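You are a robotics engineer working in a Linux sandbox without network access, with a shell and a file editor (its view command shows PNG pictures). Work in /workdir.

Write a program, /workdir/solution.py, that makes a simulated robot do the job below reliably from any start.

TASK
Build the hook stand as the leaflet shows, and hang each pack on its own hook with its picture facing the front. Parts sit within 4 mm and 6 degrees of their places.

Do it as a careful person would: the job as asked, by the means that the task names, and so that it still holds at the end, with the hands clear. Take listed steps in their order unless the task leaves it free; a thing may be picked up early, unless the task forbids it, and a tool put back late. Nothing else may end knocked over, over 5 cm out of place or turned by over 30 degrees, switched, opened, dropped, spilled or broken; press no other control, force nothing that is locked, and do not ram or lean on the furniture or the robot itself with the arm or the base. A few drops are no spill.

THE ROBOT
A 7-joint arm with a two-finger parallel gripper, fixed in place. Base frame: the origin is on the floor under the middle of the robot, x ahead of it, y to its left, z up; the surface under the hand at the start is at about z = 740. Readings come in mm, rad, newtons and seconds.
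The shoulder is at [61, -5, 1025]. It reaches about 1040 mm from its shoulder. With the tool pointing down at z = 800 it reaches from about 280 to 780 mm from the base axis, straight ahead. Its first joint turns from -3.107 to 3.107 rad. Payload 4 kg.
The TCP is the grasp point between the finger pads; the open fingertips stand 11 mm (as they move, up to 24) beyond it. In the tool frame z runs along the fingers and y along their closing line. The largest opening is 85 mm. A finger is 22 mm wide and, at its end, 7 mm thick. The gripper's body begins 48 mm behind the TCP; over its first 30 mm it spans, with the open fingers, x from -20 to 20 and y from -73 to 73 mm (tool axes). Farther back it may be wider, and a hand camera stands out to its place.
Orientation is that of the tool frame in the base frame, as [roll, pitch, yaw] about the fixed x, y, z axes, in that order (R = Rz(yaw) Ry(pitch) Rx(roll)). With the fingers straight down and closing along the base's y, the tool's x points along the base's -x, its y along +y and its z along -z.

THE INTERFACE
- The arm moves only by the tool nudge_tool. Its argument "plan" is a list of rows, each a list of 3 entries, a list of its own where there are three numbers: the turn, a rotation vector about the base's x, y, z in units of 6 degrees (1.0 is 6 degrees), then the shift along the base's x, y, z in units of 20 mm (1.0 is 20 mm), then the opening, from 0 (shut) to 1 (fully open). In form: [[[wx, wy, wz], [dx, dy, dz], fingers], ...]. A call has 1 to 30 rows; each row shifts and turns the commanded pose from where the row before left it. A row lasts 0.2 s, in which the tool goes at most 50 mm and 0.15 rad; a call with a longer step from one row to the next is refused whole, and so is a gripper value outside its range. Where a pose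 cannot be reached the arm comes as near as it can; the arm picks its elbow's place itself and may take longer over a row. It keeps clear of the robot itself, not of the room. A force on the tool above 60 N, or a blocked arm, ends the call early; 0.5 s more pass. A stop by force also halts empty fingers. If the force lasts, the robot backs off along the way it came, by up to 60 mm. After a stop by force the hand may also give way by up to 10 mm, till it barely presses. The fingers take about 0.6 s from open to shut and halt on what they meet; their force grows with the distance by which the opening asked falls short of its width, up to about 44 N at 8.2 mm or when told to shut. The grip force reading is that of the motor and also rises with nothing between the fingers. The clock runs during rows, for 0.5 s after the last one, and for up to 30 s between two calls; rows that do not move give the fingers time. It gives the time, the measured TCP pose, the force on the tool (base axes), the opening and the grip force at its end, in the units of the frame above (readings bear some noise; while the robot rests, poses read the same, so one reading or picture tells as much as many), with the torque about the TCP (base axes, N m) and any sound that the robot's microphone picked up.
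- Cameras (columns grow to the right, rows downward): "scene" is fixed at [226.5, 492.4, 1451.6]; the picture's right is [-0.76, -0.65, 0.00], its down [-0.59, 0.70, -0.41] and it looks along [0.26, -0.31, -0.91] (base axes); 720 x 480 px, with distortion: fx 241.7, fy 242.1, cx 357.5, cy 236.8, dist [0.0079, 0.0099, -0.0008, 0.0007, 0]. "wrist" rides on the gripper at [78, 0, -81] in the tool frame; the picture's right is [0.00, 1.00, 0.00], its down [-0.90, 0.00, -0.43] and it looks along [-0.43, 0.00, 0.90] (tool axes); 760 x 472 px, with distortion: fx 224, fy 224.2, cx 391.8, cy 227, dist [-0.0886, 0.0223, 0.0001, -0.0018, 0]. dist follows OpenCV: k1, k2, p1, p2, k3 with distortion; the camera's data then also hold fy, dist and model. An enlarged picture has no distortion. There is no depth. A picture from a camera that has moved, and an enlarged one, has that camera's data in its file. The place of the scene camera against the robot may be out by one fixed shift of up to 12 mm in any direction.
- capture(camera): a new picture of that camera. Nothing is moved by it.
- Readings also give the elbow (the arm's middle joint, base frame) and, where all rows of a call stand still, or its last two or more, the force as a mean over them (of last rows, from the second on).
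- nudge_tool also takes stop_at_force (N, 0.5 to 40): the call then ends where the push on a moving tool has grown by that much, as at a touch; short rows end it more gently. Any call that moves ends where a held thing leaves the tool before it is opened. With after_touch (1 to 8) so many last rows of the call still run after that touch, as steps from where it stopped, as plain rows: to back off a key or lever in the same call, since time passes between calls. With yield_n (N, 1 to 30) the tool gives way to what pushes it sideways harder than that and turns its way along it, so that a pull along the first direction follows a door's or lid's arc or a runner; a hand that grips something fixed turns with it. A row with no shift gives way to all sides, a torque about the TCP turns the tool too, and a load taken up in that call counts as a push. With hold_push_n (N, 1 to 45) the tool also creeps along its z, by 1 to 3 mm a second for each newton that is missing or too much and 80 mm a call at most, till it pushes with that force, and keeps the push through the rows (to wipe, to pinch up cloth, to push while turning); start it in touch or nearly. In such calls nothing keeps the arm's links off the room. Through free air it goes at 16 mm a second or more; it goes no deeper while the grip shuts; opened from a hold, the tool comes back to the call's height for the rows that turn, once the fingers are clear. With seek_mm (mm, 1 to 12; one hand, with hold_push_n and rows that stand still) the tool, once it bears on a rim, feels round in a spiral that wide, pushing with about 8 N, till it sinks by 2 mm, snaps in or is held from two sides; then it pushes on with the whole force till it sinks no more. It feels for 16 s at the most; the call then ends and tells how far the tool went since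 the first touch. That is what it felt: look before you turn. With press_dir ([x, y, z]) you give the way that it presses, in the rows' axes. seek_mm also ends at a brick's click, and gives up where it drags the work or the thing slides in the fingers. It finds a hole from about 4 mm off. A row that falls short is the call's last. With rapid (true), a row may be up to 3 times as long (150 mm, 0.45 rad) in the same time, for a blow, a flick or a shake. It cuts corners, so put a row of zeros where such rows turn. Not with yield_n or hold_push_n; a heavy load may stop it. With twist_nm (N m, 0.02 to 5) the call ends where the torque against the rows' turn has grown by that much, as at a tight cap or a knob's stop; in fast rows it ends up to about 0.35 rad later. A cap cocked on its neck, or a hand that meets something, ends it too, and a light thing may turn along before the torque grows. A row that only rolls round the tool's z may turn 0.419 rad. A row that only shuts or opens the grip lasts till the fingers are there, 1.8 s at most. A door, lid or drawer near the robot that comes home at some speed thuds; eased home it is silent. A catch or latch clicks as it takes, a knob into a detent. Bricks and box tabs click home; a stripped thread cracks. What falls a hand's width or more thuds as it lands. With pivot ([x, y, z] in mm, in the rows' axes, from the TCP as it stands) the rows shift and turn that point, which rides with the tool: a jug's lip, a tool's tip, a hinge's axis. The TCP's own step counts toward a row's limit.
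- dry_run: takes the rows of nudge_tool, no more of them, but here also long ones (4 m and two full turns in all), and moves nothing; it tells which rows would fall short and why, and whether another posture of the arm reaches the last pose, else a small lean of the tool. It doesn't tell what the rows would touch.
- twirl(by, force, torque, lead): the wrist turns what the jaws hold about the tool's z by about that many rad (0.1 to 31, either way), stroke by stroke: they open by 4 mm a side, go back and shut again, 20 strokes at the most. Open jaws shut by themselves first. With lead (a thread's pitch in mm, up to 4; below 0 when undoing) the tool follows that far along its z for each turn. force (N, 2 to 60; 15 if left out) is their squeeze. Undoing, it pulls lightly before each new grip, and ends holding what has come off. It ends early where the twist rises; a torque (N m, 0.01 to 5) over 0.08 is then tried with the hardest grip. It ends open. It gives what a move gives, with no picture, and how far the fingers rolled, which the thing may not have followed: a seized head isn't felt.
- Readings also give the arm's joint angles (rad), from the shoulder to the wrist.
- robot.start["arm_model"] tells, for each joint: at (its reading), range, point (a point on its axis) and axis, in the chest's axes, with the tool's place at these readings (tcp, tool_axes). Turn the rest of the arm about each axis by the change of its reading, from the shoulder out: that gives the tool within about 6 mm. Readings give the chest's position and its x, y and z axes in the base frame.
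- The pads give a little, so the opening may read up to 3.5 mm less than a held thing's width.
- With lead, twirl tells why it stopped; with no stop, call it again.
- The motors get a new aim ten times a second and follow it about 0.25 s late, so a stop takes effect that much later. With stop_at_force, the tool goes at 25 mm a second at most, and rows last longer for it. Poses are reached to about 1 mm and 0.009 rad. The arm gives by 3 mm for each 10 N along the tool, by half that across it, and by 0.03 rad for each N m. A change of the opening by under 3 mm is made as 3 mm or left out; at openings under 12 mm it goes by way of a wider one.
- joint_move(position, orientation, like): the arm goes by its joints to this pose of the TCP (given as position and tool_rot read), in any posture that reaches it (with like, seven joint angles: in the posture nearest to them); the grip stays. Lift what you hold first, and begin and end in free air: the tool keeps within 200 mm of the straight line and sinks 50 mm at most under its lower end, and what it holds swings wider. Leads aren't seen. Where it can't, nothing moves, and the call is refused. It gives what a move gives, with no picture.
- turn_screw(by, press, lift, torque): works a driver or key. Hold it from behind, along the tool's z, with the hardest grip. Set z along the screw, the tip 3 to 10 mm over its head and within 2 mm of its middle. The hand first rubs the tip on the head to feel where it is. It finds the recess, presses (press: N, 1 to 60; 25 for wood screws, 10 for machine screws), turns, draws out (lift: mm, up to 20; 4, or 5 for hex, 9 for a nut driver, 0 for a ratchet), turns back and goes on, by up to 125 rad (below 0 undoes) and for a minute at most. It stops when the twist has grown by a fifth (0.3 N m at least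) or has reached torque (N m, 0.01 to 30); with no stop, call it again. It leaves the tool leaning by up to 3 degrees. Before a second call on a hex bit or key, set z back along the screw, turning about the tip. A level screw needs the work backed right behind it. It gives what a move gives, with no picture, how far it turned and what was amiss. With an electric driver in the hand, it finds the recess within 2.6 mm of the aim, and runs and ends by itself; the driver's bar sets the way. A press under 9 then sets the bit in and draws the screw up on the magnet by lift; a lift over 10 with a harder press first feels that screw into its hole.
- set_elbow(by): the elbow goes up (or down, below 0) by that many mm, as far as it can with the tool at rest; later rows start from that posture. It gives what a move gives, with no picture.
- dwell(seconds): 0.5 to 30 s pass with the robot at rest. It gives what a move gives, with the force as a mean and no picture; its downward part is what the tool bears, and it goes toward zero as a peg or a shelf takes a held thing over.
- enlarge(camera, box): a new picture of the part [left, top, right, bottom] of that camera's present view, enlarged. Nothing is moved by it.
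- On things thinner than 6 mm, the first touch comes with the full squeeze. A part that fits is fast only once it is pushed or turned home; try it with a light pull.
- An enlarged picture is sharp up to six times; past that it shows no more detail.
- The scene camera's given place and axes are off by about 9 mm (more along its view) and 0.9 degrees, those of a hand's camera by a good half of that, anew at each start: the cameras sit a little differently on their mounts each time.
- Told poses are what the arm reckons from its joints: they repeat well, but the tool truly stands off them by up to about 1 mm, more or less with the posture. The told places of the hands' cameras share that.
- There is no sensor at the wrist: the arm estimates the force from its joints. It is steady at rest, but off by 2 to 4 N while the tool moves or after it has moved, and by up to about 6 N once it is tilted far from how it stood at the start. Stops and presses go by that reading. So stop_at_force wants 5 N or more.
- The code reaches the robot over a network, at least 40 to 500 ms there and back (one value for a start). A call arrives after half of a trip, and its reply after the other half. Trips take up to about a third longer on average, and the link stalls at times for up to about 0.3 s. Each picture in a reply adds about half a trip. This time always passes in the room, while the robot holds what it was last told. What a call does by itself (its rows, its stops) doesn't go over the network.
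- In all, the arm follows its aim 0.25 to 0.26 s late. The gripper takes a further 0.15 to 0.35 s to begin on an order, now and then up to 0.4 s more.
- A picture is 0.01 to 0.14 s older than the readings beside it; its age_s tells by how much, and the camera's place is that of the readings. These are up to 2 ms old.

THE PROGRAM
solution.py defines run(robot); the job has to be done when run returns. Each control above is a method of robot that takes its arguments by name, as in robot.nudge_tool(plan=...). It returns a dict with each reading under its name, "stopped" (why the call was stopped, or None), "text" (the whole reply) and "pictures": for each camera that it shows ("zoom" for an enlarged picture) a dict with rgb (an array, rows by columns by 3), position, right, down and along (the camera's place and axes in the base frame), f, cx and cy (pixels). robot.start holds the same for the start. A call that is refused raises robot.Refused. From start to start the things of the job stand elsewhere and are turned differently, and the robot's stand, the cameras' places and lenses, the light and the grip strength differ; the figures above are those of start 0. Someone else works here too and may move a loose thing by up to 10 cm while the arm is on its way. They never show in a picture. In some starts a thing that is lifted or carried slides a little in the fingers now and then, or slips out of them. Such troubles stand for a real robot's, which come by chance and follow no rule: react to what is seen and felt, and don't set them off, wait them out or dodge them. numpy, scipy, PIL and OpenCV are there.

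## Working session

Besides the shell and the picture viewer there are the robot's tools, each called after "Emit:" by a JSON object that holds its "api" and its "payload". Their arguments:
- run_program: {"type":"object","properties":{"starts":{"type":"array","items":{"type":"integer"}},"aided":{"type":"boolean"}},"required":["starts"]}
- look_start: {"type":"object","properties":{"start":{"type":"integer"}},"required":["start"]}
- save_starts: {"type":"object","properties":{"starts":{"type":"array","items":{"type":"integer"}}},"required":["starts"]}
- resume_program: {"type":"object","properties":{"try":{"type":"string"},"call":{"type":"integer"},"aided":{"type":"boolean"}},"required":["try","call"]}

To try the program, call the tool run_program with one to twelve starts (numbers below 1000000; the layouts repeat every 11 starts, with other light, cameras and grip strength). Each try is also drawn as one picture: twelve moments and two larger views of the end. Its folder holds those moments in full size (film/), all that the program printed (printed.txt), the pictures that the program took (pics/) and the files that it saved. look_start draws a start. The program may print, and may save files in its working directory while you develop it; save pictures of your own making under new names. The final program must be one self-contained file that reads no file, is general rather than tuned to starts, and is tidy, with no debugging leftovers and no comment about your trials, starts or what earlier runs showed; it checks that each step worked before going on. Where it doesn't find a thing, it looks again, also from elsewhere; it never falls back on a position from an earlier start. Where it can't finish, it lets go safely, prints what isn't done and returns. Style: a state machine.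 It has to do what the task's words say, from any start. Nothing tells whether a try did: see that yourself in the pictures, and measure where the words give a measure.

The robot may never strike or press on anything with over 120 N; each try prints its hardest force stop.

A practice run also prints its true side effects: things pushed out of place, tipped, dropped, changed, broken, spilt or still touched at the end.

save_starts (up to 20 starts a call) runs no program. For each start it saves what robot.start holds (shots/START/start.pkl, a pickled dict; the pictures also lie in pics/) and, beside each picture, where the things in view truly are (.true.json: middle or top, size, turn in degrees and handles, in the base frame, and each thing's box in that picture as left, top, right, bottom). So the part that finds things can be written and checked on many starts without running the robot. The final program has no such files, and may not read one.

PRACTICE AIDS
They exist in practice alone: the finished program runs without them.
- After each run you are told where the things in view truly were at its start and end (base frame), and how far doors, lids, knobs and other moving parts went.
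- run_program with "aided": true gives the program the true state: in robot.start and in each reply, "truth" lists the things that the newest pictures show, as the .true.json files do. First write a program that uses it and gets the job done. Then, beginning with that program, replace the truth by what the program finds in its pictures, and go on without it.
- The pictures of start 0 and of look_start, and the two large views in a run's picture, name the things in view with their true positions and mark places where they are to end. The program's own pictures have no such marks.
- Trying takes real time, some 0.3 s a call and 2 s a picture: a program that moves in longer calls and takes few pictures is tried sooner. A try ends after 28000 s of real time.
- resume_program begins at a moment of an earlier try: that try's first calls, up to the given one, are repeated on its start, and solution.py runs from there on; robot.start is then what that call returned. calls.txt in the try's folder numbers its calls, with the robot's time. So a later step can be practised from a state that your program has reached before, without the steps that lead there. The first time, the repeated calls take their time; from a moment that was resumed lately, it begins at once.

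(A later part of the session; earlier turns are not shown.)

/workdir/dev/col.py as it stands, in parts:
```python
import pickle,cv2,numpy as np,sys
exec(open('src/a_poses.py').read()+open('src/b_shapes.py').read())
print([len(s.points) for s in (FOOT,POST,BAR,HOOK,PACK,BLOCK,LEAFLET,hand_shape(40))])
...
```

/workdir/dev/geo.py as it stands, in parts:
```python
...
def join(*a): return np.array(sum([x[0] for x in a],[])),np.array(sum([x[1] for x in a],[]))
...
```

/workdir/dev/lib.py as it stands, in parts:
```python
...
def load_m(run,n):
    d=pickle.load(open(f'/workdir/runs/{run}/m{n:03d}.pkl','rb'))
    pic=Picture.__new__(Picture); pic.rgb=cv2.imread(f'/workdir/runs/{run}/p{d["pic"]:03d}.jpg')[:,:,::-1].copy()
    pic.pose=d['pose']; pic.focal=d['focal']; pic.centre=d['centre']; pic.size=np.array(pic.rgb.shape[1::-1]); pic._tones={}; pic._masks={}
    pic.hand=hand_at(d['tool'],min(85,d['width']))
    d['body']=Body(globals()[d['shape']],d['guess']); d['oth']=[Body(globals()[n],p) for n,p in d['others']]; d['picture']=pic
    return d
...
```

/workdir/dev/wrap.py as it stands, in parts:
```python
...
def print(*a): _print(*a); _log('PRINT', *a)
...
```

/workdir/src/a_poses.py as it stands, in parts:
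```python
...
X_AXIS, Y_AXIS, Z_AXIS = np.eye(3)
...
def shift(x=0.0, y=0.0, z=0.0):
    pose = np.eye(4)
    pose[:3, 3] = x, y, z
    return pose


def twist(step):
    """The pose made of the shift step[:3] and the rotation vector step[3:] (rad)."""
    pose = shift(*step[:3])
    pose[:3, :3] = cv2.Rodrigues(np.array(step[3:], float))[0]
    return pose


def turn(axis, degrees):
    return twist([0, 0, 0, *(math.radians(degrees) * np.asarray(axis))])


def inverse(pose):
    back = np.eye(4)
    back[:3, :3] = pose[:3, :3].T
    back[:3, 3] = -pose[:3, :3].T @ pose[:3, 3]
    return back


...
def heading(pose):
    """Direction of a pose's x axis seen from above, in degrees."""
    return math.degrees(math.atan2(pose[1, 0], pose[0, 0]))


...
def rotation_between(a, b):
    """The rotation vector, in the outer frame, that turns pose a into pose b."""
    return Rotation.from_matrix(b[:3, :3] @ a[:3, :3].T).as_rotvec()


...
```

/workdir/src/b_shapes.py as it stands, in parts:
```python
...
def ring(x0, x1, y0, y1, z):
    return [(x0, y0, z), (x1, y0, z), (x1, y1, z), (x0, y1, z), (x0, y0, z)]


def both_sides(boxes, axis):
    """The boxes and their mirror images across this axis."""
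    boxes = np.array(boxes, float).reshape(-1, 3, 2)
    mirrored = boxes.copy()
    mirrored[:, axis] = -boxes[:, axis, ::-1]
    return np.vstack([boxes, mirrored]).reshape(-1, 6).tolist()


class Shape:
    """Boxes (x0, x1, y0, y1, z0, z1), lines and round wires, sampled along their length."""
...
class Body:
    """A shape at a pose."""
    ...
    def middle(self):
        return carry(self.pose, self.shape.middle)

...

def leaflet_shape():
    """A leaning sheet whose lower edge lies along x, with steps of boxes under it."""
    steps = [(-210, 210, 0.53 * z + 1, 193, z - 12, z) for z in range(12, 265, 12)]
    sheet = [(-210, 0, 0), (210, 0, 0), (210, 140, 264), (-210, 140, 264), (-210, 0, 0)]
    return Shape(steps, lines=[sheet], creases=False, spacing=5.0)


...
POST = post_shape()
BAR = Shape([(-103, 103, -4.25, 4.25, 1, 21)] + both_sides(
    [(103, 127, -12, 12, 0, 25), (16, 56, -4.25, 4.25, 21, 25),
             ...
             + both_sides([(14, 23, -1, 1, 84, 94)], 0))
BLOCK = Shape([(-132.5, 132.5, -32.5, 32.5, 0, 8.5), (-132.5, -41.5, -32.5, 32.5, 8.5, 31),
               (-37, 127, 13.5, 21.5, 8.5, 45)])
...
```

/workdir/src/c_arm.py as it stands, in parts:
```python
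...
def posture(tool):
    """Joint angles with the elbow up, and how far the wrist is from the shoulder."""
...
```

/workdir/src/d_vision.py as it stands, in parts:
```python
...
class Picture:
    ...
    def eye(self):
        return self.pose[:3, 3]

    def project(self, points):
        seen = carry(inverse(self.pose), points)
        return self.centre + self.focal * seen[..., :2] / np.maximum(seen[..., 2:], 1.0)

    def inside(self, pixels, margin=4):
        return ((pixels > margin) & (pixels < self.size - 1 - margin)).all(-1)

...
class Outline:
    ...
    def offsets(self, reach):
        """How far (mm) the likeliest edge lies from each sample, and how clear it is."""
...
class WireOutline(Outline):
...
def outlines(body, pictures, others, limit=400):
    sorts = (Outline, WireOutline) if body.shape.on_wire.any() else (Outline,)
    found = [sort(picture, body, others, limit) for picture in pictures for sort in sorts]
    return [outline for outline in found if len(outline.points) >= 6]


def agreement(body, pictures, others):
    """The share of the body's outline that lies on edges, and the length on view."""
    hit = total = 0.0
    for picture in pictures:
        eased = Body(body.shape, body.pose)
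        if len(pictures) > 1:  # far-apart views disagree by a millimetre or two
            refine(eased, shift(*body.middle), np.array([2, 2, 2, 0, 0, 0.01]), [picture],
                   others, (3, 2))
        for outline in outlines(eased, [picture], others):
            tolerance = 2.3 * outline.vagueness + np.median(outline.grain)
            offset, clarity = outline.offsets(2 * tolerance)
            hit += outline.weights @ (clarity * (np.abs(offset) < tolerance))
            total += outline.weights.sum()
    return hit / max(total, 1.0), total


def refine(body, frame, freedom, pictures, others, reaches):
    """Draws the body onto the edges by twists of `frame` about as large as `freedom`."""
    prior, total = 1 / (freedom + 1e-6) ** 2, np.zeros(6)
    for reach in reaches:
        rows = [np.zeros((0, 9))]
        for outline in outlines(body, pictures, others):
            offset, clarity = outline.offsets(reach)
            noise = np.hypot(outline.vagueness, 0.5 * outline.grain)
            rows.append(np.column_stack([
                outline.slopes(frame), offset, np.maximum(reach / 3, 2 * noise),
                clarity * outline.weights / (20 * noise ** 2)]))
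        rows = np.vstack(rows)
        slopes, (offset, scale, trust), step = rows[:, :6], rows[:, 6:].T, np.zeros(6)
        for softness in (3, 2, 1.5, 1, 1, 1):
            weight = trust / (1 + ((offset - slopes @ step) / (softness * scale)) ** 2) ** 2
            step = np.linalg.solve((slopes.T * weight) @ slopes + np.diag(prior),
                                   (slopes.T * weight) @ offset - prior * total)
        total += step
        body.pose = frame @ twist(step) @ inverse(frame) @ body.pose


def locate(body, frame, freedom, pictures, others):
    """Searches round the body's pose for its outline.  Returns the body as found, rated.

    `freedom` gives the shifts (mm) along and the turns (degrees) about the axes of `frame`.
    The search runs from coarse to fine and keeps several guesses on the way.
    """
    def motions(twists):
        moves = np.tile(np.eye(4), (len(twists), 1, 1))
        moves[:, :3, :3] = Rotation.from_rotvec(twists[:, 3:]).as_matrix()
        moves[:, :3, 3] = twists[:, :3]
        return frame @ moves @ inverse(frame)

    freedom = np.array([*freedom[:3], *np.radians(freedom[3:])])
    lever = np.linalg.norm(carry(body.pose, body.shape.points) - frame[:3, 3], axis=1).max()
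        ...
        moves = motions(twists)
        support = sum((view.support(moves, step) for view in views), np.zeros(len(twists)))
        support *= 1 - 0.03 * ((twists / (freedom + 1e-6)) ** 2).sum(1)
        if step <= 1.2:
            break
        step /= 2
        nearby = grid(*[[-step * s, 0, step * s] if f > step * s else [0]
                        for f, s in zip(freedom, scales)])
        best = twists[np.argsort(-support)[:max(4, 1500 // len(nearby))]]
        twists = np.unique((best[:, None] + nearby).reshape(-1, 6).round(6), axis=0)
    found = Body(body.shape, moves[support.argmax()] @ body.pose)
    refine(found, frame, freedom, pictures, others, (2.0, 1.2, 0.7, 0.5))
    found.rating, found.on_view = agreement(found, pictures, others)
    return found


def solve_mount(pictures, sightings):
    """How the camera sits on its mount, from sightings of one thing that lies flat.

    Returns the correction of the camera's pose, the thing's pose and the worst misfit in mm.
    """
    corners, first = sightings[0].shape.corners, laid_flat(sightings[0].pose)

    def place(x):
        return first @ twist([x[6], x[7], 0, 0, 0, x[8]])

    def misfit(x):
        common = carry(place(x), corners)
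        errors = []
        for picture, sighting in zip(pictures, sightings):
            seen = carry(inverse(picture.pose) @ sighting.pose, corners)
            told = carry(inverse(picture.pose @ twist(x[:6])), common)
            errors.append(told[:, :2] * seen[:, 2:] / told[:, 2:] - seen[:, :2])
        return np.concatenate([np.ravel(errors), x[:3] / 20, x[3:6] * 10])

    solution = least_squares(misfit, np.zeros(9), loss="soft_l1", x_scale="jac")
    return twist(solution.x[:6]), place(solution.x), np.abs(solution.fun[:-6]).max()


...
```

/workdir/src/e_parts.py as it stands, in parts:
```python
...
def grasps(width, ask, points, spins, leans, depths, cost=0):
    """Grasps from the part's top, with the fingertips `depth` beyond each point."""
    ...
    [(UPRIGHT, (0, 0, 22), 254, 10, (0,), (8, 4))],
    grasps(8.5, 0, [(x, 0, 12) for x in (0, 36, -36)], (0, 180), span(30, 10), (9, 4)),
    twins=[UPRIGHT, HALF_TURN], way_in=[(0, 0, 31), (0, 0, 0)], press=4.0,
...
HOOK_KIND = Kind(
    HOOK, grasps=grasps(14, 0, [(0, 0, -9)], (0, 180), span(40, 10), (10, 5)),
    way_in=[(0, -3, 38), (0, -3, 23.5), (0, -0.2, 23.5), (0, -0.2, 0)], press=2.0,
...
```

View /workdir/v/hook.jpg

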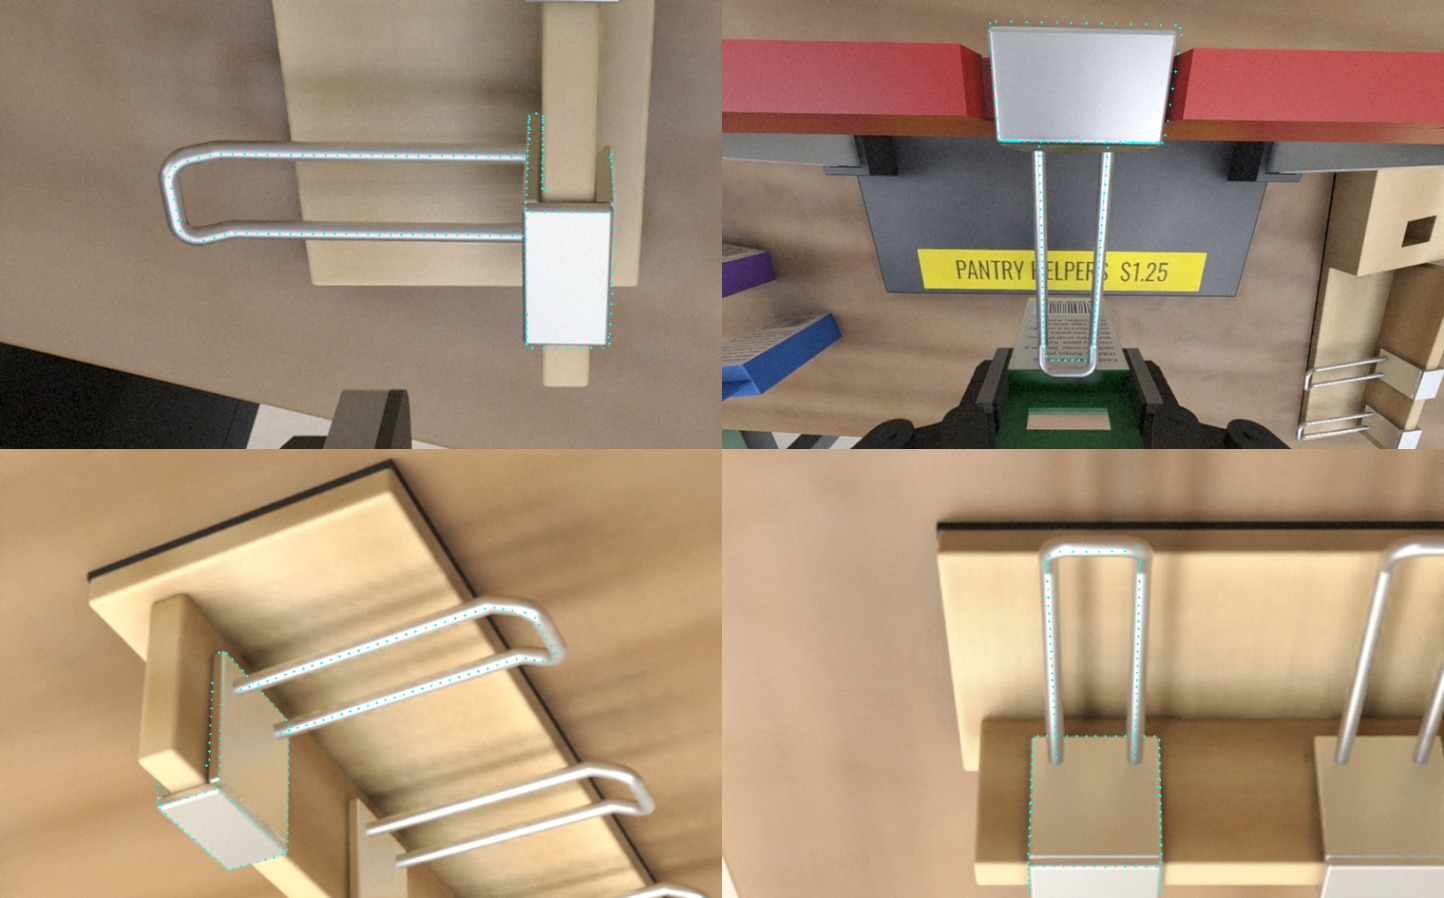

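View /workdir/v/pack.jpg

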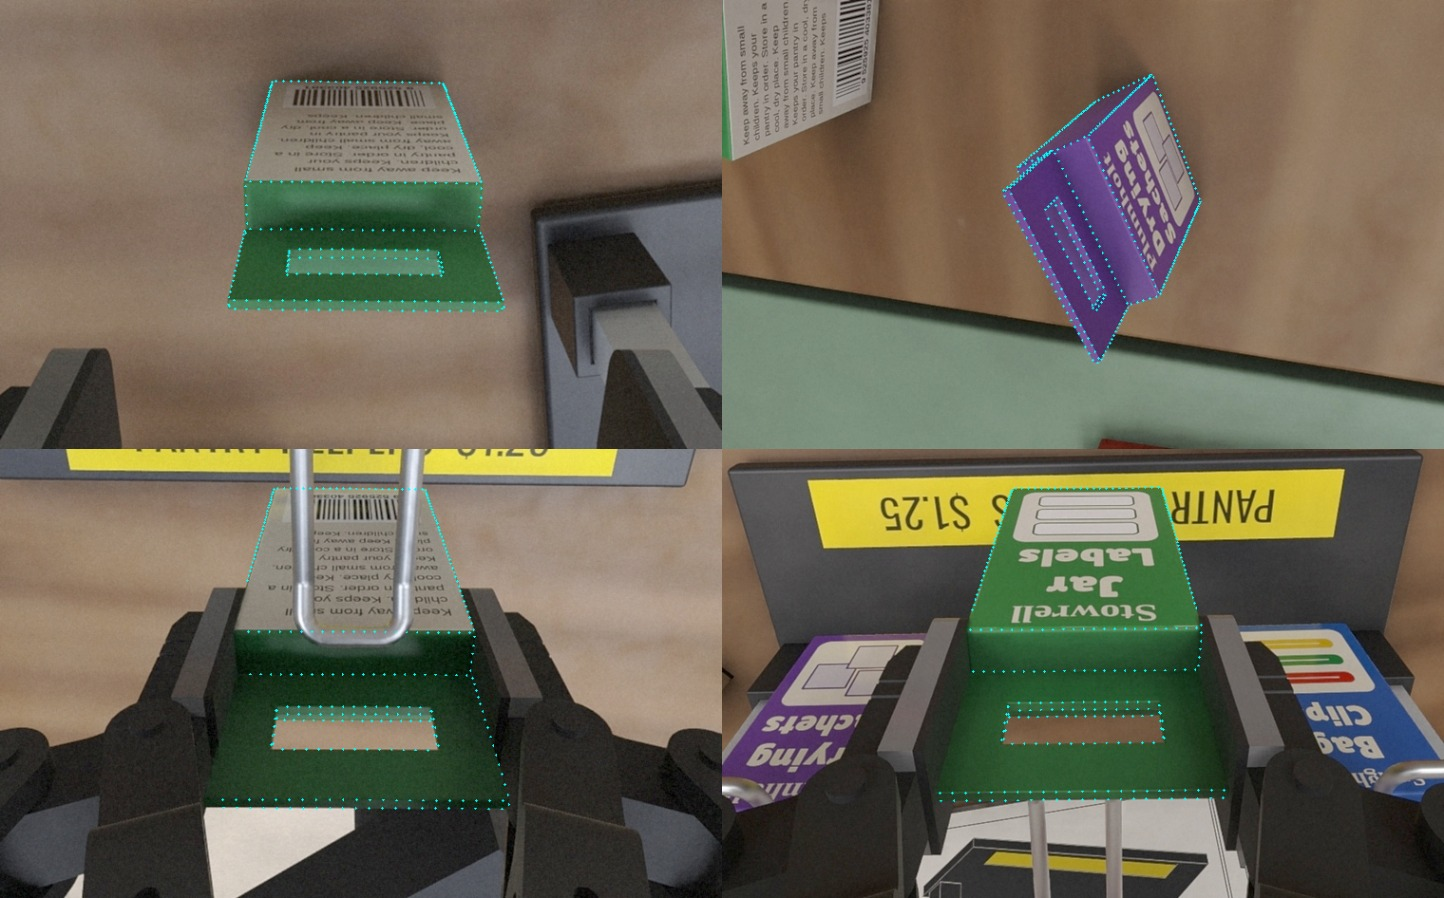

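```bash
cd /workdir; python3 - <<'EOF'
p='src/b_shapes.py'; s=open(p).read()
s=s.replace('''def leaflet_shape():''','''def bar_shape():
    """A web with slanted teeth between the notches, and a cap at each end."""
    teeth = [(14, 21), (15.8, 25.2), (56.2, 25.2), (58, 21),
             (86, 21), (87.8, 25.2), (101.2, 25.2), (103, 21)]
    teeth = [(-x, z) for x, z in teeth[::-1]] + teeth
    lines = [[(x, -4, z), (x, 4, z)] for x, z in teeth]
    for side in (-1, 1):
        cap = [ring(side * 103.1, side * 127, -11.9, 11.9, z) for z in (0, 25)]
        lines += [[(x, side * 4, z) for x, z in teeth], [(-103, side * 4, 1), (103, side * 4, 1)],
                  *cap, *list(zip(*cap))[:4]]
    return Shape([(-103, 103, -4, 4, 1, 21)] + both_sides(
        [(103.1, 127, -11.9, 11.9, 0, 25), (15.8, 56.2, -4, 4, 21, 25.2),
         (87.8, 101.2, -4, 4, 21, 25.2)], 0), lines=lines, creases=False)


def leaflet_shape():''')
a=s.index("BAR = Shape("); b=s.index("BLOCK = Shape(")
s=s[:a]+'''BAR = bar_shape()
HOOK = Shape([(-13, 13, -6.8, 6.8, -3, 0), (-13, 13, -6.8, -4.4, -32.2, -3),
              (-13, 13, 4.4, 6.8, -23, -3)],
             wires=[[(-8, -7, -26), (-8, -60, -26), (-8, -65, -23.1), (-6.5, -67.5, -22.5),
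                     (6.5, -67.5, -22.5), (8, -65, -23.1), (8, -60, -26), (8, -7, -26)]])
PACK = Shape([(-22.8, 22.8, -10.9, 10.9, 0, 74.6), (-23, 23, -0.9, 0.9, 74.6, 83.8),
              (-23, 23, -0.9, 0.9, 94, 104)] + both_sides([(14, 23, -0.9, 0.9, 83.8, 94)], 0))
'''+s[b:]
open(p,'w').write(s)
p='src/e_parts.py'; s=open(p).read()
s=s.replace("grasps(8.5, 0,","grasps(8, 0,").replace("grasps(14, 0,","grasps(13.6, 0,")
open(p,'w').write(s)

p='src/d_vision.py'; s=open(p).read()
a=s.index("def agreement("); b=s.index("def refine(")
s=s[:a]+'''def agreement(body, pictures, others):
    """The share of the body's outline that lies on edges, and the length on view.

    Lines across count as much as lines along, so a long thing cannot slide unnoticed.
    """
    rated = total = 0.0
    for picture in pictures:
        eased = Body(body.shape, body.pose)
        if len(pictures) > 1:  # far-apart views disagree by a millimetre or two
            refine(eased, shift(*body.middle), np.array([2, 2, 2, 0, 0, 0.01]), [picture],
                   others, (3, 2))
        found, sought = np.eye(2), 2 * np.eye(2)
        for outline in outlines(eased, [picture], others, 800):
            offset, clarity = outline.offsets(4 * outline.vagueness + 2 * np.median(outline.grain))
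            scatter = np.hypot(2 * outline.vagueness, 0.9 * outline.grain)
            hit = clarity * np.exp(-0.5 * (offset / scatter) ** 2)
            found = found + (outline.normals.T * outline.weights * hit) @ outline.normals
            sought = sought + (outline.normals.T * outline.weights) @ outline.normals
        length = np.trace(sought) - 4
        rated += length * math.sqrt(np.linalg.det(found) / np.linalg.det(sought))
        total += length
    return rated / max(total, 1.0), total


'''+s[b:]
s=s.replace("def locate(body, frame, freedom, pictures, others):","def locate(body, frame, freedom, pictures, others, rivals=1):")
s=s.replace('''    The search runs from coarse to fine and keeps several guesses on the way.
''','''    The search runs from coarse to fine; `rivals` guesses are followed to the end.
''')
a=s.index("        best = twists[np.argsort(-support)"); b=s.index("def solve_mount(")
s=s[:a]+'''        best = distinct(twists, support, max(4, 2500 // len(nearby)), 2.5 * step * scales)
        twists = np.unique((best[:, None] + nearby).reshape(-1, 6).round(6), axis=0)
    guesses = [Body(body.shape, move @ body.pose)
               for move in motions(distinct(twists, support, rivals, 2 * scales))]
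    for guess in guesses:
        refine(guess, frame, freedom, pictures, others, (1.5, 1.0, 0.7, 0.5))
        guess.rating, guess.on_view = agreement(guess, pictures, others)
    return max(guesses, key=lambda guess: guess.rating)


'''+s[b:]
s=s.replace('''def locate(''','''def distinct(twists, support, count, apart):
    """The best supported twists that are no near neighbours of better ones."""
    twists, chosen = twists[np.argsort(-support)], []
    while len(twists) and len(chosen) < count:
        chosen.append(twists[0])
        twists = twists[(np.abs(twists - twists[0]) > apart).any(1)]
    return np.array(chosen)


def locate(''')
open(p,'w').write(s)
EOF
cat > dev/t10.py <<'EOF'
exec(open('/workdir/dev/lib.py').read())
def tiers(run,n,guess=None):
    d=load_m(run,n); b=d['body']; out=[]
    if guess is not None: b=Body(b.shape,guess(d))
    for w in (2,8,24):
        t0=time.time(); f=locate(b,d['frame'],(w,1.2,w,0.7,w,0.7),[d['picture']],d['oth'],5); e=inverse(d['frame'])@f.pose@inverse(b.pose)@d['frame']
        out.append(f"r{f.rating:.2f} x{e[0,3]:+.1f} z{e[2,3]:+.1f} p{np.degrees(rotation_between(np.eye(4),e))[1]:+.1f} Z{f.middle[2]:.1f}")
    print(run[-7:],n,d['name'][:5],' | '.join(out),f'{time.time()-t0:.1f}s')
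for run,ns in [('010_start0',[9,18,27,41,55]),('011_start5',[6,25,34,44,52,60,72,83,97]),('011_start10',[15,29]),('011_start0',[26])]:
    for n in ns: tiers(run,n)
EOF
python3 dev/t10.py
```

```text
_start0 9 post  r0.89 x+1.2 z-1.0 p+0.1 Z869.7 | r0.89 x+1.1 z-0.9 p+0.1 Z869.6 | r0.89 x+1.1 z-0.9 p+0.1 Z869.6 0.2s
_start0 18 post  r0.86 x+0.6 z+0.2 p+0.5 Z868.8 | r0.87 x+0.9 z-0.2 p+0.4 Z869.2 | r0.87 x+0.9 z-0.2 p+0.3 Z869.2 0.2s
_start0 27 cross r0.88 x-2.0 z-0.2 p+0.2 Z926.2 | r0.88 x-1.9 z-0.3 p+0.2 Z926.3 | r0.77 x-1.9 z+3.2 p+2.5 Z921.4 0.3s
_start0 41 hook  r0.85 x-0.6 z+0.0 p+2.3 Z928.3 | r0.85 x-0.4 z-0.3 p+2.5 Z928.6 | r0.85 x-0.4 z-0.3 p+2.6 Z928.6 0.2s
_start0 55 green r0.82 x-0.7 z+0.3 p+0.4 Z844.5 | r0.82 x-0.7 z+0.3 p+0.4 Z844.6 | r0.81 x-1.5 z+1.2 p+0.8 Z843.6 0.2s
_start5 6 post  r0.88 x+0.0 z+1.1 p+0.7 Z868.3 | r0.65 x+1.7 z+3.9 p-0.5 Z865.5 | r0.68 x+7.0 z-5.6 p-1.6 Z875.1 0.2s
_start5 25 post  r0.86 x+0.1 z+1.5 p+1.2 Z867.7 | r0.86 x+0.6 z+0.9 p+1.0 Z868.2 | r0.86 x+0.5 z+1.0 p+1.0 Z868.1 0.2s
_start5 34 cross r0.85 x+1.6 z-0.9 p-0.1 Z926.2 | r0.85 x+1.6 z-0.9 p-0.1 Z926.2 | r0.85 x+1.6 z-0.9 p-0.1 Z926.2 0.3s
_start5 44 hook  r0.82 x-1.1 z+2.3 p-0.9 Z925.8 | r0.81 x-0.7 z+1.8 p-0.5 Z926.2 | r0.82 x-0.8 z+2.0 p-0.6 Z926.1 0.2s
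_start5 52 hook  r0.81 x-1.1 z+1.4 p+0.2 Z926.3 | r0.81 x-0.9 z+1.1 p+0.2 Z926.5 | r0.82 x-0.8 z+0.9 p+0.3 Z926.6 0.3s
_start5 60 hook  r0.76 x-0.0 z+1.2 p+0.8 Z926.9 | r0.77 x+0.1 z+1.3 p-0.1 Z926.8 | r0.77 x+0.1 z+1.3 p-0.1 Z926.8 0.3s
_start5 72 blue  r0.84 x-1.8 z+1.2 p+0.4 Z845.1 | r0.84 x-1.8 z+1.2 p+0.5 Z845.0 | r0.76 x-2.1 z+0.8 p-1.1 Z845.4 0.3s
_start5 83 purpl r0.83 x-2.1 z+0.9 p+0.2 Z844.8 | r0.84 x-2.4 z+1.2 p+0.3 Z844.5 | r0.84 x-2.4 z+1.2 p+0.3 Z844.5 0.2s
_start5 97 green r0.87 x-0.6 z+2.1 p+0.2 Z843.7 | r0.88 x-0.7 z+2.3 p+0.2 Z843.6 | r0.88 x-0.8 z+2.3 p+0.2 Z843.5 0.2s
start10 15 post  r0.90 x-1.9 z+0.0 p+0.2 Z869.5 | r0.69 x+3.8 z-5.6 p-1.5 Z875.2 | r0.89 x-1.8 z-0.0 p+0.2 Z869.6 0.2s
start10 29 cross r0.89 x-1.4 z+6.3 p-0.1 Z919.4 | r0.90 x-1.4 z+6.5 p-0.2 Z919.2 | r0.90 x-1.3 z+6.5 p-0.2 Z919.2 0.3s
_start0 26 cross r0.51 x+1.9 z+1.0 p+0.0 Z925.0 | r0.55 x+5.5 z+2.4 p+2.4 Z925.1 | r0.53 x+4.4 z+3.3 p+2.4 Z924.3 0.3s
```

```bash
cd /workdir; cat > dev/t11.py <<'EOF'
exec(open('/workdir/dev/lib.py').read())
rng=np.random.default_rng(0)
ITEMS=[('010_start0',[9,18,27,41,55]),('011_start5',[6,25,34,44,52,60,72,83,97]),('011_start10',[15,29])]
def truth(d):
    return locate(d['body'],d['frame'],(2,1.2,2,0.7,2,0.7),[d['picture']],d['oth'],5)
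def find(b,d,R):
    best=None
    for k,w in enumerate((2,7,18)):
        f=locate(b,d['frame'],(w,1,w,0.5,w,0.5),[d['picture']],d['oth'],R)
        if best is None or f.rating>best.rating+0.02: best=f
    for w in (5,):
        f=locate(best,d['frame'],(w,1,w,0.5,w*0.6,0.5),[d['picture']],d['oth'],R)
        if f.rating>best.rating+0.02: best=f
    return best
R=int(sys.argv[1]); t0=time.time(); N=0
for run,ns in ITEMS:
    for n in ns:
        d=load_m(run,n); T=truth(d); out=[]
        for k in range(10):
            s=rng.uniform(0.2,1); tw=twist([rng.uniform(-8,8)*s,0,rng.uniform(-14,4)*s,0,np.radians(rng.uniform(-14,14)*s),0])
            b=Body(T.shape,d['frame']@tw@inverse(d['frame'])@T.pose); f=find(b,d,R); N+=1
            e=np.linalg.norm(f.corners-T.corners,axis=1).max()
            out.append(f'{e:.1f}' if e<2 else f'[{e:.0f} r{f.rating:.2f}]')
        print(d['name'][:5],n,f'{T.rating:.2f}',' '.join(out),flush=True)
print((time.time()-t0)/N)
EOF
python3 dev/t11.py 6
```

```text
post  9 0.89 0.1 0.2 0.0 0.1 0.2 0.2 0.0 1.0 0.3 0.1
post  18 0.86 0.6 0.4 1.0 0.3 0.5 0.5 0.5 0.5 1.7 0.5
cross 27 0.88 0.4 0.2 0.2 0.1 0.2 1.7 0.4 [11 r0.87] 0.2 [11 r0.87]
hook  41 0.85 0.3 0.4 0.6 0.5 0.3 0.5 0.6 0.5 0.9 0.5
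green 55 0.82 0.1 0.1 0.1 0.2 0.1 0.1 0.1 0.1 2.0 0.1
post  6 0.88 0.1 0.6 0.5 1.0 0.4 0.6 0.6 0.1 0.7 0.4
post  25 0.86 1.1 0.6 0.2 0.6 0.4 0.9 1.4 0.4 0.3 0.7
cross 34 0.85 0.2 0.2 0.2 0.2 0.2 0.2 0.2 0.3 0.3 0.2
hook  44 0.82 1.4 0.4 0.2 0.4 0.4 0.3 0.4 0.4 0.4 0.3
hook  52 0.81 0.4 0.4 0.5 0.4 0.3 0.2 0.9 0.1 0.6 0.5
hook  60 0.76 0.4 0.8 0.5 0.2 0.2 1.1 0.5 0.6 0.7 0.4
blue  72 0.84 0.5 0.2 0.1 0.1 0.1 0.1 0.1 0.0 0.0 0.0
purpl 83 0.83 0.2 0.1 0.3 0.2 0.3 0.1 0.2 0.3 0.3 0.3
green 97 0.87 0.2 0.1 0.2 0.1 0.2 0.2 0.1 0.3 0.1 0.6
post  15 0.90 0.3 0.3 0.4 0.9 0.3 0.3 0.5 0.1 0.8 0.6
cross 29 0.89 0.5 0.5 0.5 0.5 0.5 0.5 0.5 0.5 0.4 0.2
0.7818938449025155
```

```bash
cd /workdir; cat > dev/t12.py <<'EOF'
exec(open('/workdir/dev/lib.py').read())
rng=np.random.default_rng(0)
acc=collections.defaultdict(lambda:([],[]))
for run,last in [('010_start0',58),('011_start5',103),('011_start10',14),('011_start0',23)]:
    for n in range(1,last+1):
        d=load_m(run,n)
        if d['freedom'][1]==1.2: continue
        b=Body(d['body'].shape,d['found']); f=locate(b,d['frame'],d['freedom'],[d['picture']],d['oth'],4)
        key=(d['shape'],'wide' if abs(d['focal']-412)<0.7 else 'zoom',str(d['freedom'][:3]))
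        acc[key][0].append((round(f.rating,2),f'{run[-2:]}:{n}'))
        for k in range(3):
            a=rng.uniform(0,6.3) if k else math.radians(heading(b.pose)); r=rng.uniform(12,60); S=shift(r*np.cos(a),r*np.sin(a),0); C=shift(*b.middle)
            g=Body(b.shape,S@C@turn(Z_AXIS,rng.uniform(-1,1)*(0,3,15)[k])@inverse(C)@b.pose)
            if not d['picture'].inside(d['picture'].project(g.middle)): continue
            h=locate(g,S@d['frame'],d['freedom'],[d['picture']],d['oth'],4)
            if np.linalg.norm(h.middle-f.middle)>3: acc[key][1].append(round(h.rating,2))
for k,(t,f) in sorted(acc.items()):
    t=sorted(t); print(k,len(t),'true',t[:3],'med',t[len(t)//2][0],'| false',sorted(f)[::-1][:5])
EOF
time python3 dev/t12.py | sed 's/np.float64//g' | cut -c1-220; cat dev/t4.py
```

```text
('BAR', 'wide', '(8, 8, 0)') 10 true [((0.85), 't5:5'), ((0.86), 't0:23'), ((0.86), 't5:30')] med 0.87 | false [(0.47), (0.46), (0.45), (0.44), (0.42)]
('BAR', 'zoom', '(5, 5, 5)') 2 true [((0.88), 't0:33'), ((0.91), 't5:40')] med 0.91 | false [(0.6), (0.52), (0.46), (0.35), (0.28)]
('BAR', 'zoom', '(6, 6, 0)') 4 true [((0.8), 't0:42'), ((0.83), 't5:61'), ((0.88), 't5:53')] med 0.88 | false [(0.57), (0.53), (0.51), (0.48), (0.42)]
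('BAR', 'zoom', '(8, 8, 0)') 2 true [((0.91), 't5:31'), ((0.92), 't0:25')] med 0.92 | false [(0.47), (0.33), (0.24), (0.2), (0.11)]
('BLOCK', 'wide', '(8, 8, 0)') 17 true [((0.66), 't5:81'), ((0.76), '10:1'), ((0.78), 't0:52')] med 0.83 | false [(0.54), (0.51), (0.5), (0.49), (0.49)]
('FOOT', 'wide', '(8, 8, 0)') 30 true [((0.64), 't5:1'), ((0.76), '10:3'), ((0.76), 't5:65')] med 0.85 | false [(0.68), (0.67), (0.66), (0.65), (0.61)]
('FOOT', 'zoom', '(6, 6, 0)') 14 true [((0.72), 't5:38'), ((0.78), 't5:35'), ((0.81), 't5:26')] med 0.9 | false [(0.62), (0.59), (0.5), (0.5), (0.47)]
('HOOK', 'zoom', '(5, 3, 0.3)') 11 true [((0.76), 't5:47'), ((0.78), 't5:101'), ((0.78), 't5:49')] med 0.84 | false [(0.84), (0.5), (0.48), (0.47), (0.47)]
('HOOK', 'zoom', '(5, 3, 3)') 6 true [((0.84), 't0:37'), ((0.86), 't0:39'), ((0.89), 't0:46')] med 0.89 | false [(0.83), (0.58), (0.55), (0.49), (0.48)]
('PACK', 'wide', '(8, 8, 0)') 26 true [((0.73), 't5:71'), ((0.74), 't5:82'), ((0.78), 't0:7')] med 0.83 | false [(0.54), (0.52), (0.49), (0.46), (0.45)]
('PACK', 'zoom', '(5, 10, 4)') 4 true [((0.88), 't0:58'), ((0.88), 't5:103'), ((0.89), 't5:89')] med 0.89 | false [(0.55), (0.5), (0.43), (0.41), (0.4)]
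('PACK', 'zoom', '(8, 8, 0)') 9 true [((0.76), 't5:64'), ((0.8), 't5:94'), ((0.83), 't5:69')] med 0.86 | false [(0.38), (0.37), (0.34), (0.32), (0.31)]
('POST', 'zoom', '(2, 2, 4)') 15 true [((0.88), 't5:28'), ((0.9), 't0:3'), ((0.91), 't0:14')] med 0.93 | false [(0.57), (0.57), (0.54), (0.53), (0.47)]
exec(open('/workdir/dev/lib.py').read())
NAMES={'foot':'stand foot','hook block':'hook block','crossbar':'crossbar','blue pack':'bag clip pack','green pack':'jar label pack','purple pack':'drying sachet pack'}
for run,s in [('009',0),('009',6)]+[('008',s) for s in list(range(11))+[24]]:
    L=pickle.load(open(f'runs/{run}_start{s}/log.pkl','rb'))
    T={t['name']:t for l in L for t in l['truth']}
    m=pickle.load(open(f'runs/008_start{s}/mount.pkl','rb'))
    P=[Picture(l,hand_at(l['tool'],l['width']),m) for l in L[:3]]
    white=white_of(P); tv=TopView(P,white); t0=time.time(); line=f'{s}: '; B=Bench()
    for th in (B.foot,B.block,B.bar,*B.packs):
        e=search(th,tv,B.bodies())
        if e is None: line+=f'| {th.name[:4]} NONE '; continue
        th.pose=e.pose; tp=tpose(T[NAMES[th.name]]); d=(yaw_of(e.pose)-yaw_of(tp)+90)%360-90
        line+=f"| {th.name[:4]} {e.rating:.2f} {np.linalg.norm(e.pose[:3,3]-tp[:3,3]):.0f}mm {d:.0f}d "
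        if th.kind is PACK_KIND:
            f=front_share(th,P,B.bodies(th),white); line+='f-' if f is None else f'f{f:.2f}'
    for f in search_leaflets(tv,B.bodies()): line+=f" L{np.linalg.norm(f.pose[:3,3]-tpose(T['leaflet'],(0,-96,0))[:3,3]):.0f}/{f.rating:.2f}"
    print(line,round(time.time()-t0,1),flush=True)
q=np.array([.5,.4,0,1.2,.3,1.1,-2.]); print(posture(tool_at(q))[0])
real	1m45.642s
user	1m46.061s
sys	0m3.248s
```

```bash
cd /workdir; python3 - <<'EOF'
exec(open('/workdir/dev/lib.py').read())
for s in range(13):
    st=pickle.load(open(f'shots/{s}/start.pkl','rb'))
    T=shift(*st['position']); T[:3,:3]=Rotation.from_euler('xyz',st['tool_rot']).as_matrix()
    print(s,np.array(st['position']).round(),np.array(st['joint angles']),(np.array(st['joint angles'])-posture(T)[0]).round(2),st['elbow'])
EOF
grep -o "dq[0-9.]*" runs/011_start5/log.txt | cut -c3-5 | tr '\n' ' '; echo; python3 dev/t7.py | cut -c1-330
```

```text
0 [ 406.  217. 1086.] [ 0.12  0.28 -0.59  1.45  0.15  1.46  2.43] [-0.44  0.05 -0.59 -0.02  0.15  0.01 -0.15] [174.1, 7.1, 1430.0]
1 [ 230.  399. 1083.] [ 1.2   0.29  0.04  1.39 -0.01  1.46  1.99] [ 0.03 -0.    0.04  0.   -0.01  0.    0.01] [109.1, 110.1, 1428.0]
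2 [ 460.  -10. 1048.] [ 2.2  -0.79  1.4   1.62  0.78  1.66  2.36] [ 2.22 -1.02  1.4   0.03  0.78  0.34  5.48] [242.0, -232.8, 1325.0]
3 [ 460.  290. 1066.] [ 0.53  0.45 -0.16  1.22  0.07  1.48  2.46] [-0.1   0.01 -0.16 -0.    0.07  0.   -0.05] [220.0, 87.1, 1404.0]
4 [ 248.  387. 1081.] [ 1.05  0.29 -0.09  1.41  0.02  1.45  2.  ] [-0.07  0.   -0.09 -0.    0.02  0.   -0.02] [122.9, 100.9, 1428.1]
5 [ 448.   95. 1045.] [-0.5   0.4  -1.06  1.58  0.35  1.37  2.55] [-0.74  0.17 -1.06 -0.02  0.35  0.06 -0.36] [196.0, -84.1, 1414.0]
6 [ 146.  436. 1018.] [ 1.32  0.35 -0.07  1.52  0.02  1.27  1.74] [-0.05  0.   -0.07 -0.    0.02  0.   -0.02] [99.9, 139.1, 1420.0]
7 [ 290.  357. 1059.] [ 0.98  0.28 -0.02  1.48  0.01  1.38  2.14] [-0.02 -0.   -0.02  0.    0.01 -0.   -0.  ] [128.9, 94.1, 1429.1]
8 [ 459.   34. 1023.] [ 2.28 -0.72  1.53  1.68  0.72  1.51  2.33] [ 2.2  -0.96  1.53  0.03  0.72  0.27 -0.73] [245.9, -199.0, 1346.0]
9 [ 256.  381. 1084.] [ 1.14  0.28  0.06  1.4  -0.02  1.46  2.07] [ 0.04 -0.    0.06  0.   -0.02  0.    0.02] [114.1, 104.1, 1429.0]
10 [ 297.  352. 1023.] [ 0.97  0.3  -0.01  1.58  0.    1.26  2.17] [-0.01 -0.   -0.    0.    0.    0.    0.  ] [134.1, 99.0, 1426.9]
11 [413. 352. 989.] [ 0.78  0.49 -0.01  1.39  0.    1.26  2.36] [-0.01 -0.   -0.   -0.    0.    0.   -0.  ] [206.0, 136.1, 1395.1]
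12 [ 472.  269. 1000.] [ 0.39  0.49 -0.3   1.38  0.15  1.29  2.44] [-0.19  0.02 -0.3  -0.01  0.15  0.01 -0.12] [245.1, 69.0, 1395.9]
1.0 0.0 0.0 0.2 0.3 0.6 0.8 0.2 0.0 0.1 0.2 0.5 0.4 0.2 0.3 0.3 0.3 0.3 0.3 0.4 0.5 0.5 0.5 0.5 0.5 0.5 0.5 0.5 0.4 0.4 0.4 0.4 0.4 0.4 0.2 0.2 0.2 0.2 0.2 0.5 0.5 0.5 0.5 0.5 0.5 0.5 0.1 0.2 0.2 0.2 0.2 0.2 0.2 0.3 0.3 0.3 0.3 0.3 0.3 0.3 0.3 0.3 0.3 0.2 0.1 0.1 0.1 0.1 0.1 0.3 0.3 0.3 0.3 0.3 0.3 0.2 0.1 0.1 0.1 0.1 0.1 0.3 0.3 0.3 0.3 0.3 0.3 0.0 0.4 0.3 0.3 0.3 0.3 0.3 0.1 0.1 0.1 0.1 0.1 0.1 0.0 0.0 0.1 0.1 0.1 0.1 0.1 0.1 0.0 0.0 0.0 0.0 0.0 0.0 0.1 0.1 0.2 0.2 0.2 0.2 0.2 0.2 0.1 0.0 0.0 0.1 0.0 0.1 0.1 0.1 0.1 0.1 0.1 0.6 0.6 0.1 0.1 0.1 0.1 0.1 0.1 0.6 0.7 0.6 0.6 0.6 0.6 0.6 0.6 0.6 0.6 0.2 
0: | post0 l-0 c0 o22/22 e79/76 | post1 l-0 c0 o22/22 e89/91 | cros0 l-0 c0 o22/22 e17/85 | hook2 l-0 c0 o22/22 e42/87 | hook0 l-0 c0 o22/22 e30/77 | hook1 l-10 c10 o22/22 e46/73 | blue0 l-10 c10 o22/22 e41/45 | gree1 l-0 c15 o22/8 e49/71 | purp2 l-0 c15 o22/22 e89/68  2.3
1: | post0 l10 c13 o22/22 e84/35 | post1 l10 c13 o22/22 e38/40 | cros NONE | hook NONE | hook NONE | hook NONE | blue0 l10 c13 o22/22 e66/67 | gree1 l20 c41 o22/14 e19/31 | purp2 l10 c28 o22/8 e62/69  1.0
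2: | post0 l10 c13 o22/22 e62/48 | post1 l20 c26 o22/22 e71/45 | cros0 l-0 c0 o22/22 e33/53 | hook0 l-0 c0 o22/22 e71/42 | hook1 l-0 c0 o22/22 e78/53 | hook2 l-0 c0 o22/22 e62/56 | blue0 l-0 c0 o22/22 e20/88 | gree NONE | purp2 l-0 c15 o22/22 e86/87  1.0
3: | post0 l-0 c0 o22/22 e60/58 | post1 l10 c13 o22/22 e69/62 | cros0 l-0 c0 o22/22 e32/69 | hook0 l-0 c0 o22/22 e77/59 | hook1 l-0 c0 o22/22 e61/65 | hook2 l-0 c0 o22/22 e47/65 | blue0 l-0 c0 o22/22 e84/2 | gree NONE | purp2 l-0 c15 o22/22 e54/7  0.9
4: | post0 l10 c13 o22/22 e83/30 | post1 l10 c13 o22/22 e37/62 | cros0 l-0 c0 o22/22 e78/72 | hook2 l-0 c0 o22/22 e86/87 | hook1 l-0 c0 o22/22 e68/69 | hook0 l10 c13 o22/22 e19/65 | blue NONE | gree1 l10 c28 o22/8 e67/55 | purp2 l-10 c25 o22/8 e41/85  1.1
5: | post1 l-0 c0 o22/22 e89/74 | post0 l-10 c10 o22/22 e58/21 | cros0 l-0 c0 o22/22 e32/39 | hook2 l-0 c0 o22/22 e53/66 | hook1 l-0 c0 o22/22 e41/38 | hook0 l-10 c10 o22/22 e7/32 | blue0 l10 c13 o22/22 e41/77 | gree1 l-0 c15 o22/8 e17/43 | purp2 l-0 c15 o22/22 e83/86  1.5
6: | post1 l-0 c0 o22/22 e85/69 | post0 l-10 c10 o22/22 e46/38 | cros0 l-0 c0 o22/22 e33/42 | hook1 l-0 c0 o22/22 e67/42 | hook2 l-0 c0 o22/22 e52/61 | hook0 l-0 c0 o22/22 e38/16 | blue0 l-10 c10 o22/22 e76/46 | gree1 l-10 c25 o22/8 e62/31 | purp2 l-0 c15 o22/22 e64/86  1.5
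7: | post0 l-0 c0 o22/22 e70/47 | post1 l10 c13 o22/22 e79/75 | cros0 l-0 c0 o22/22 e45/70 | hook0 l-0 c0 o22/22 e75/54 | hook1 l-0 c0 o22/22 e59/67 | hook2 l-0 c0 o22/22 e45/70 | blue NONE | gree NONE | purp2 l-0 c15 o22/22 e21/22  0.7
8: | post0 l-0 c0 o22/22 e81/86 | post1 l10 c13 o22/22 e87/95 | cros0 l-0 c0 o22/22 e56/78 | hook2 l-0 c0 o22/22 e70/65 | hook1 l-0 c0 o22/22 e54/74 | hook0 l-0 c0 o22/22 e40/80 | blue0 l-10 c10 o22/22 e29/7 | gree NONE | purp2 l-0 c15 o22/22 e31/14  1.1
9: | post1 l10 c13 o22/22 e84/62 | post0 l-20 c20 o22/22 e40/36 | cros0 l-30 c45 o22/22 e59/25 | hook2 l-20 c20 o22/22 e17/21 | hook1 l-40 c55 o22/22 e23/37 | hook0 l-30 c30 o22/22 e5/16 | blue0 l-10 c10 o22/22 e18/39 | gree1 l-30 c30 o22/8 e48/12 | purp2 l-0 c15 o22/22 e89/88  1.2
10: | post0 l-0 c0 o22/22 e87/62 | post1 l-0 c0 o22/22 e93/81 | cros0 l-0 c0 o22/22 e23/76 | hook0 l-0 c0 o22/22 e49/68 | hook1 l-0 c0 o22/22 e36/74 | hook2 l-0 c0 o22/22 e24/77 | blue0 l10 c13 o14/22 e43/50 | gree1 l-0 c15 o22/8 e63/78 | purp2 l-0 c15 o22/22 e79/76  1.4
```

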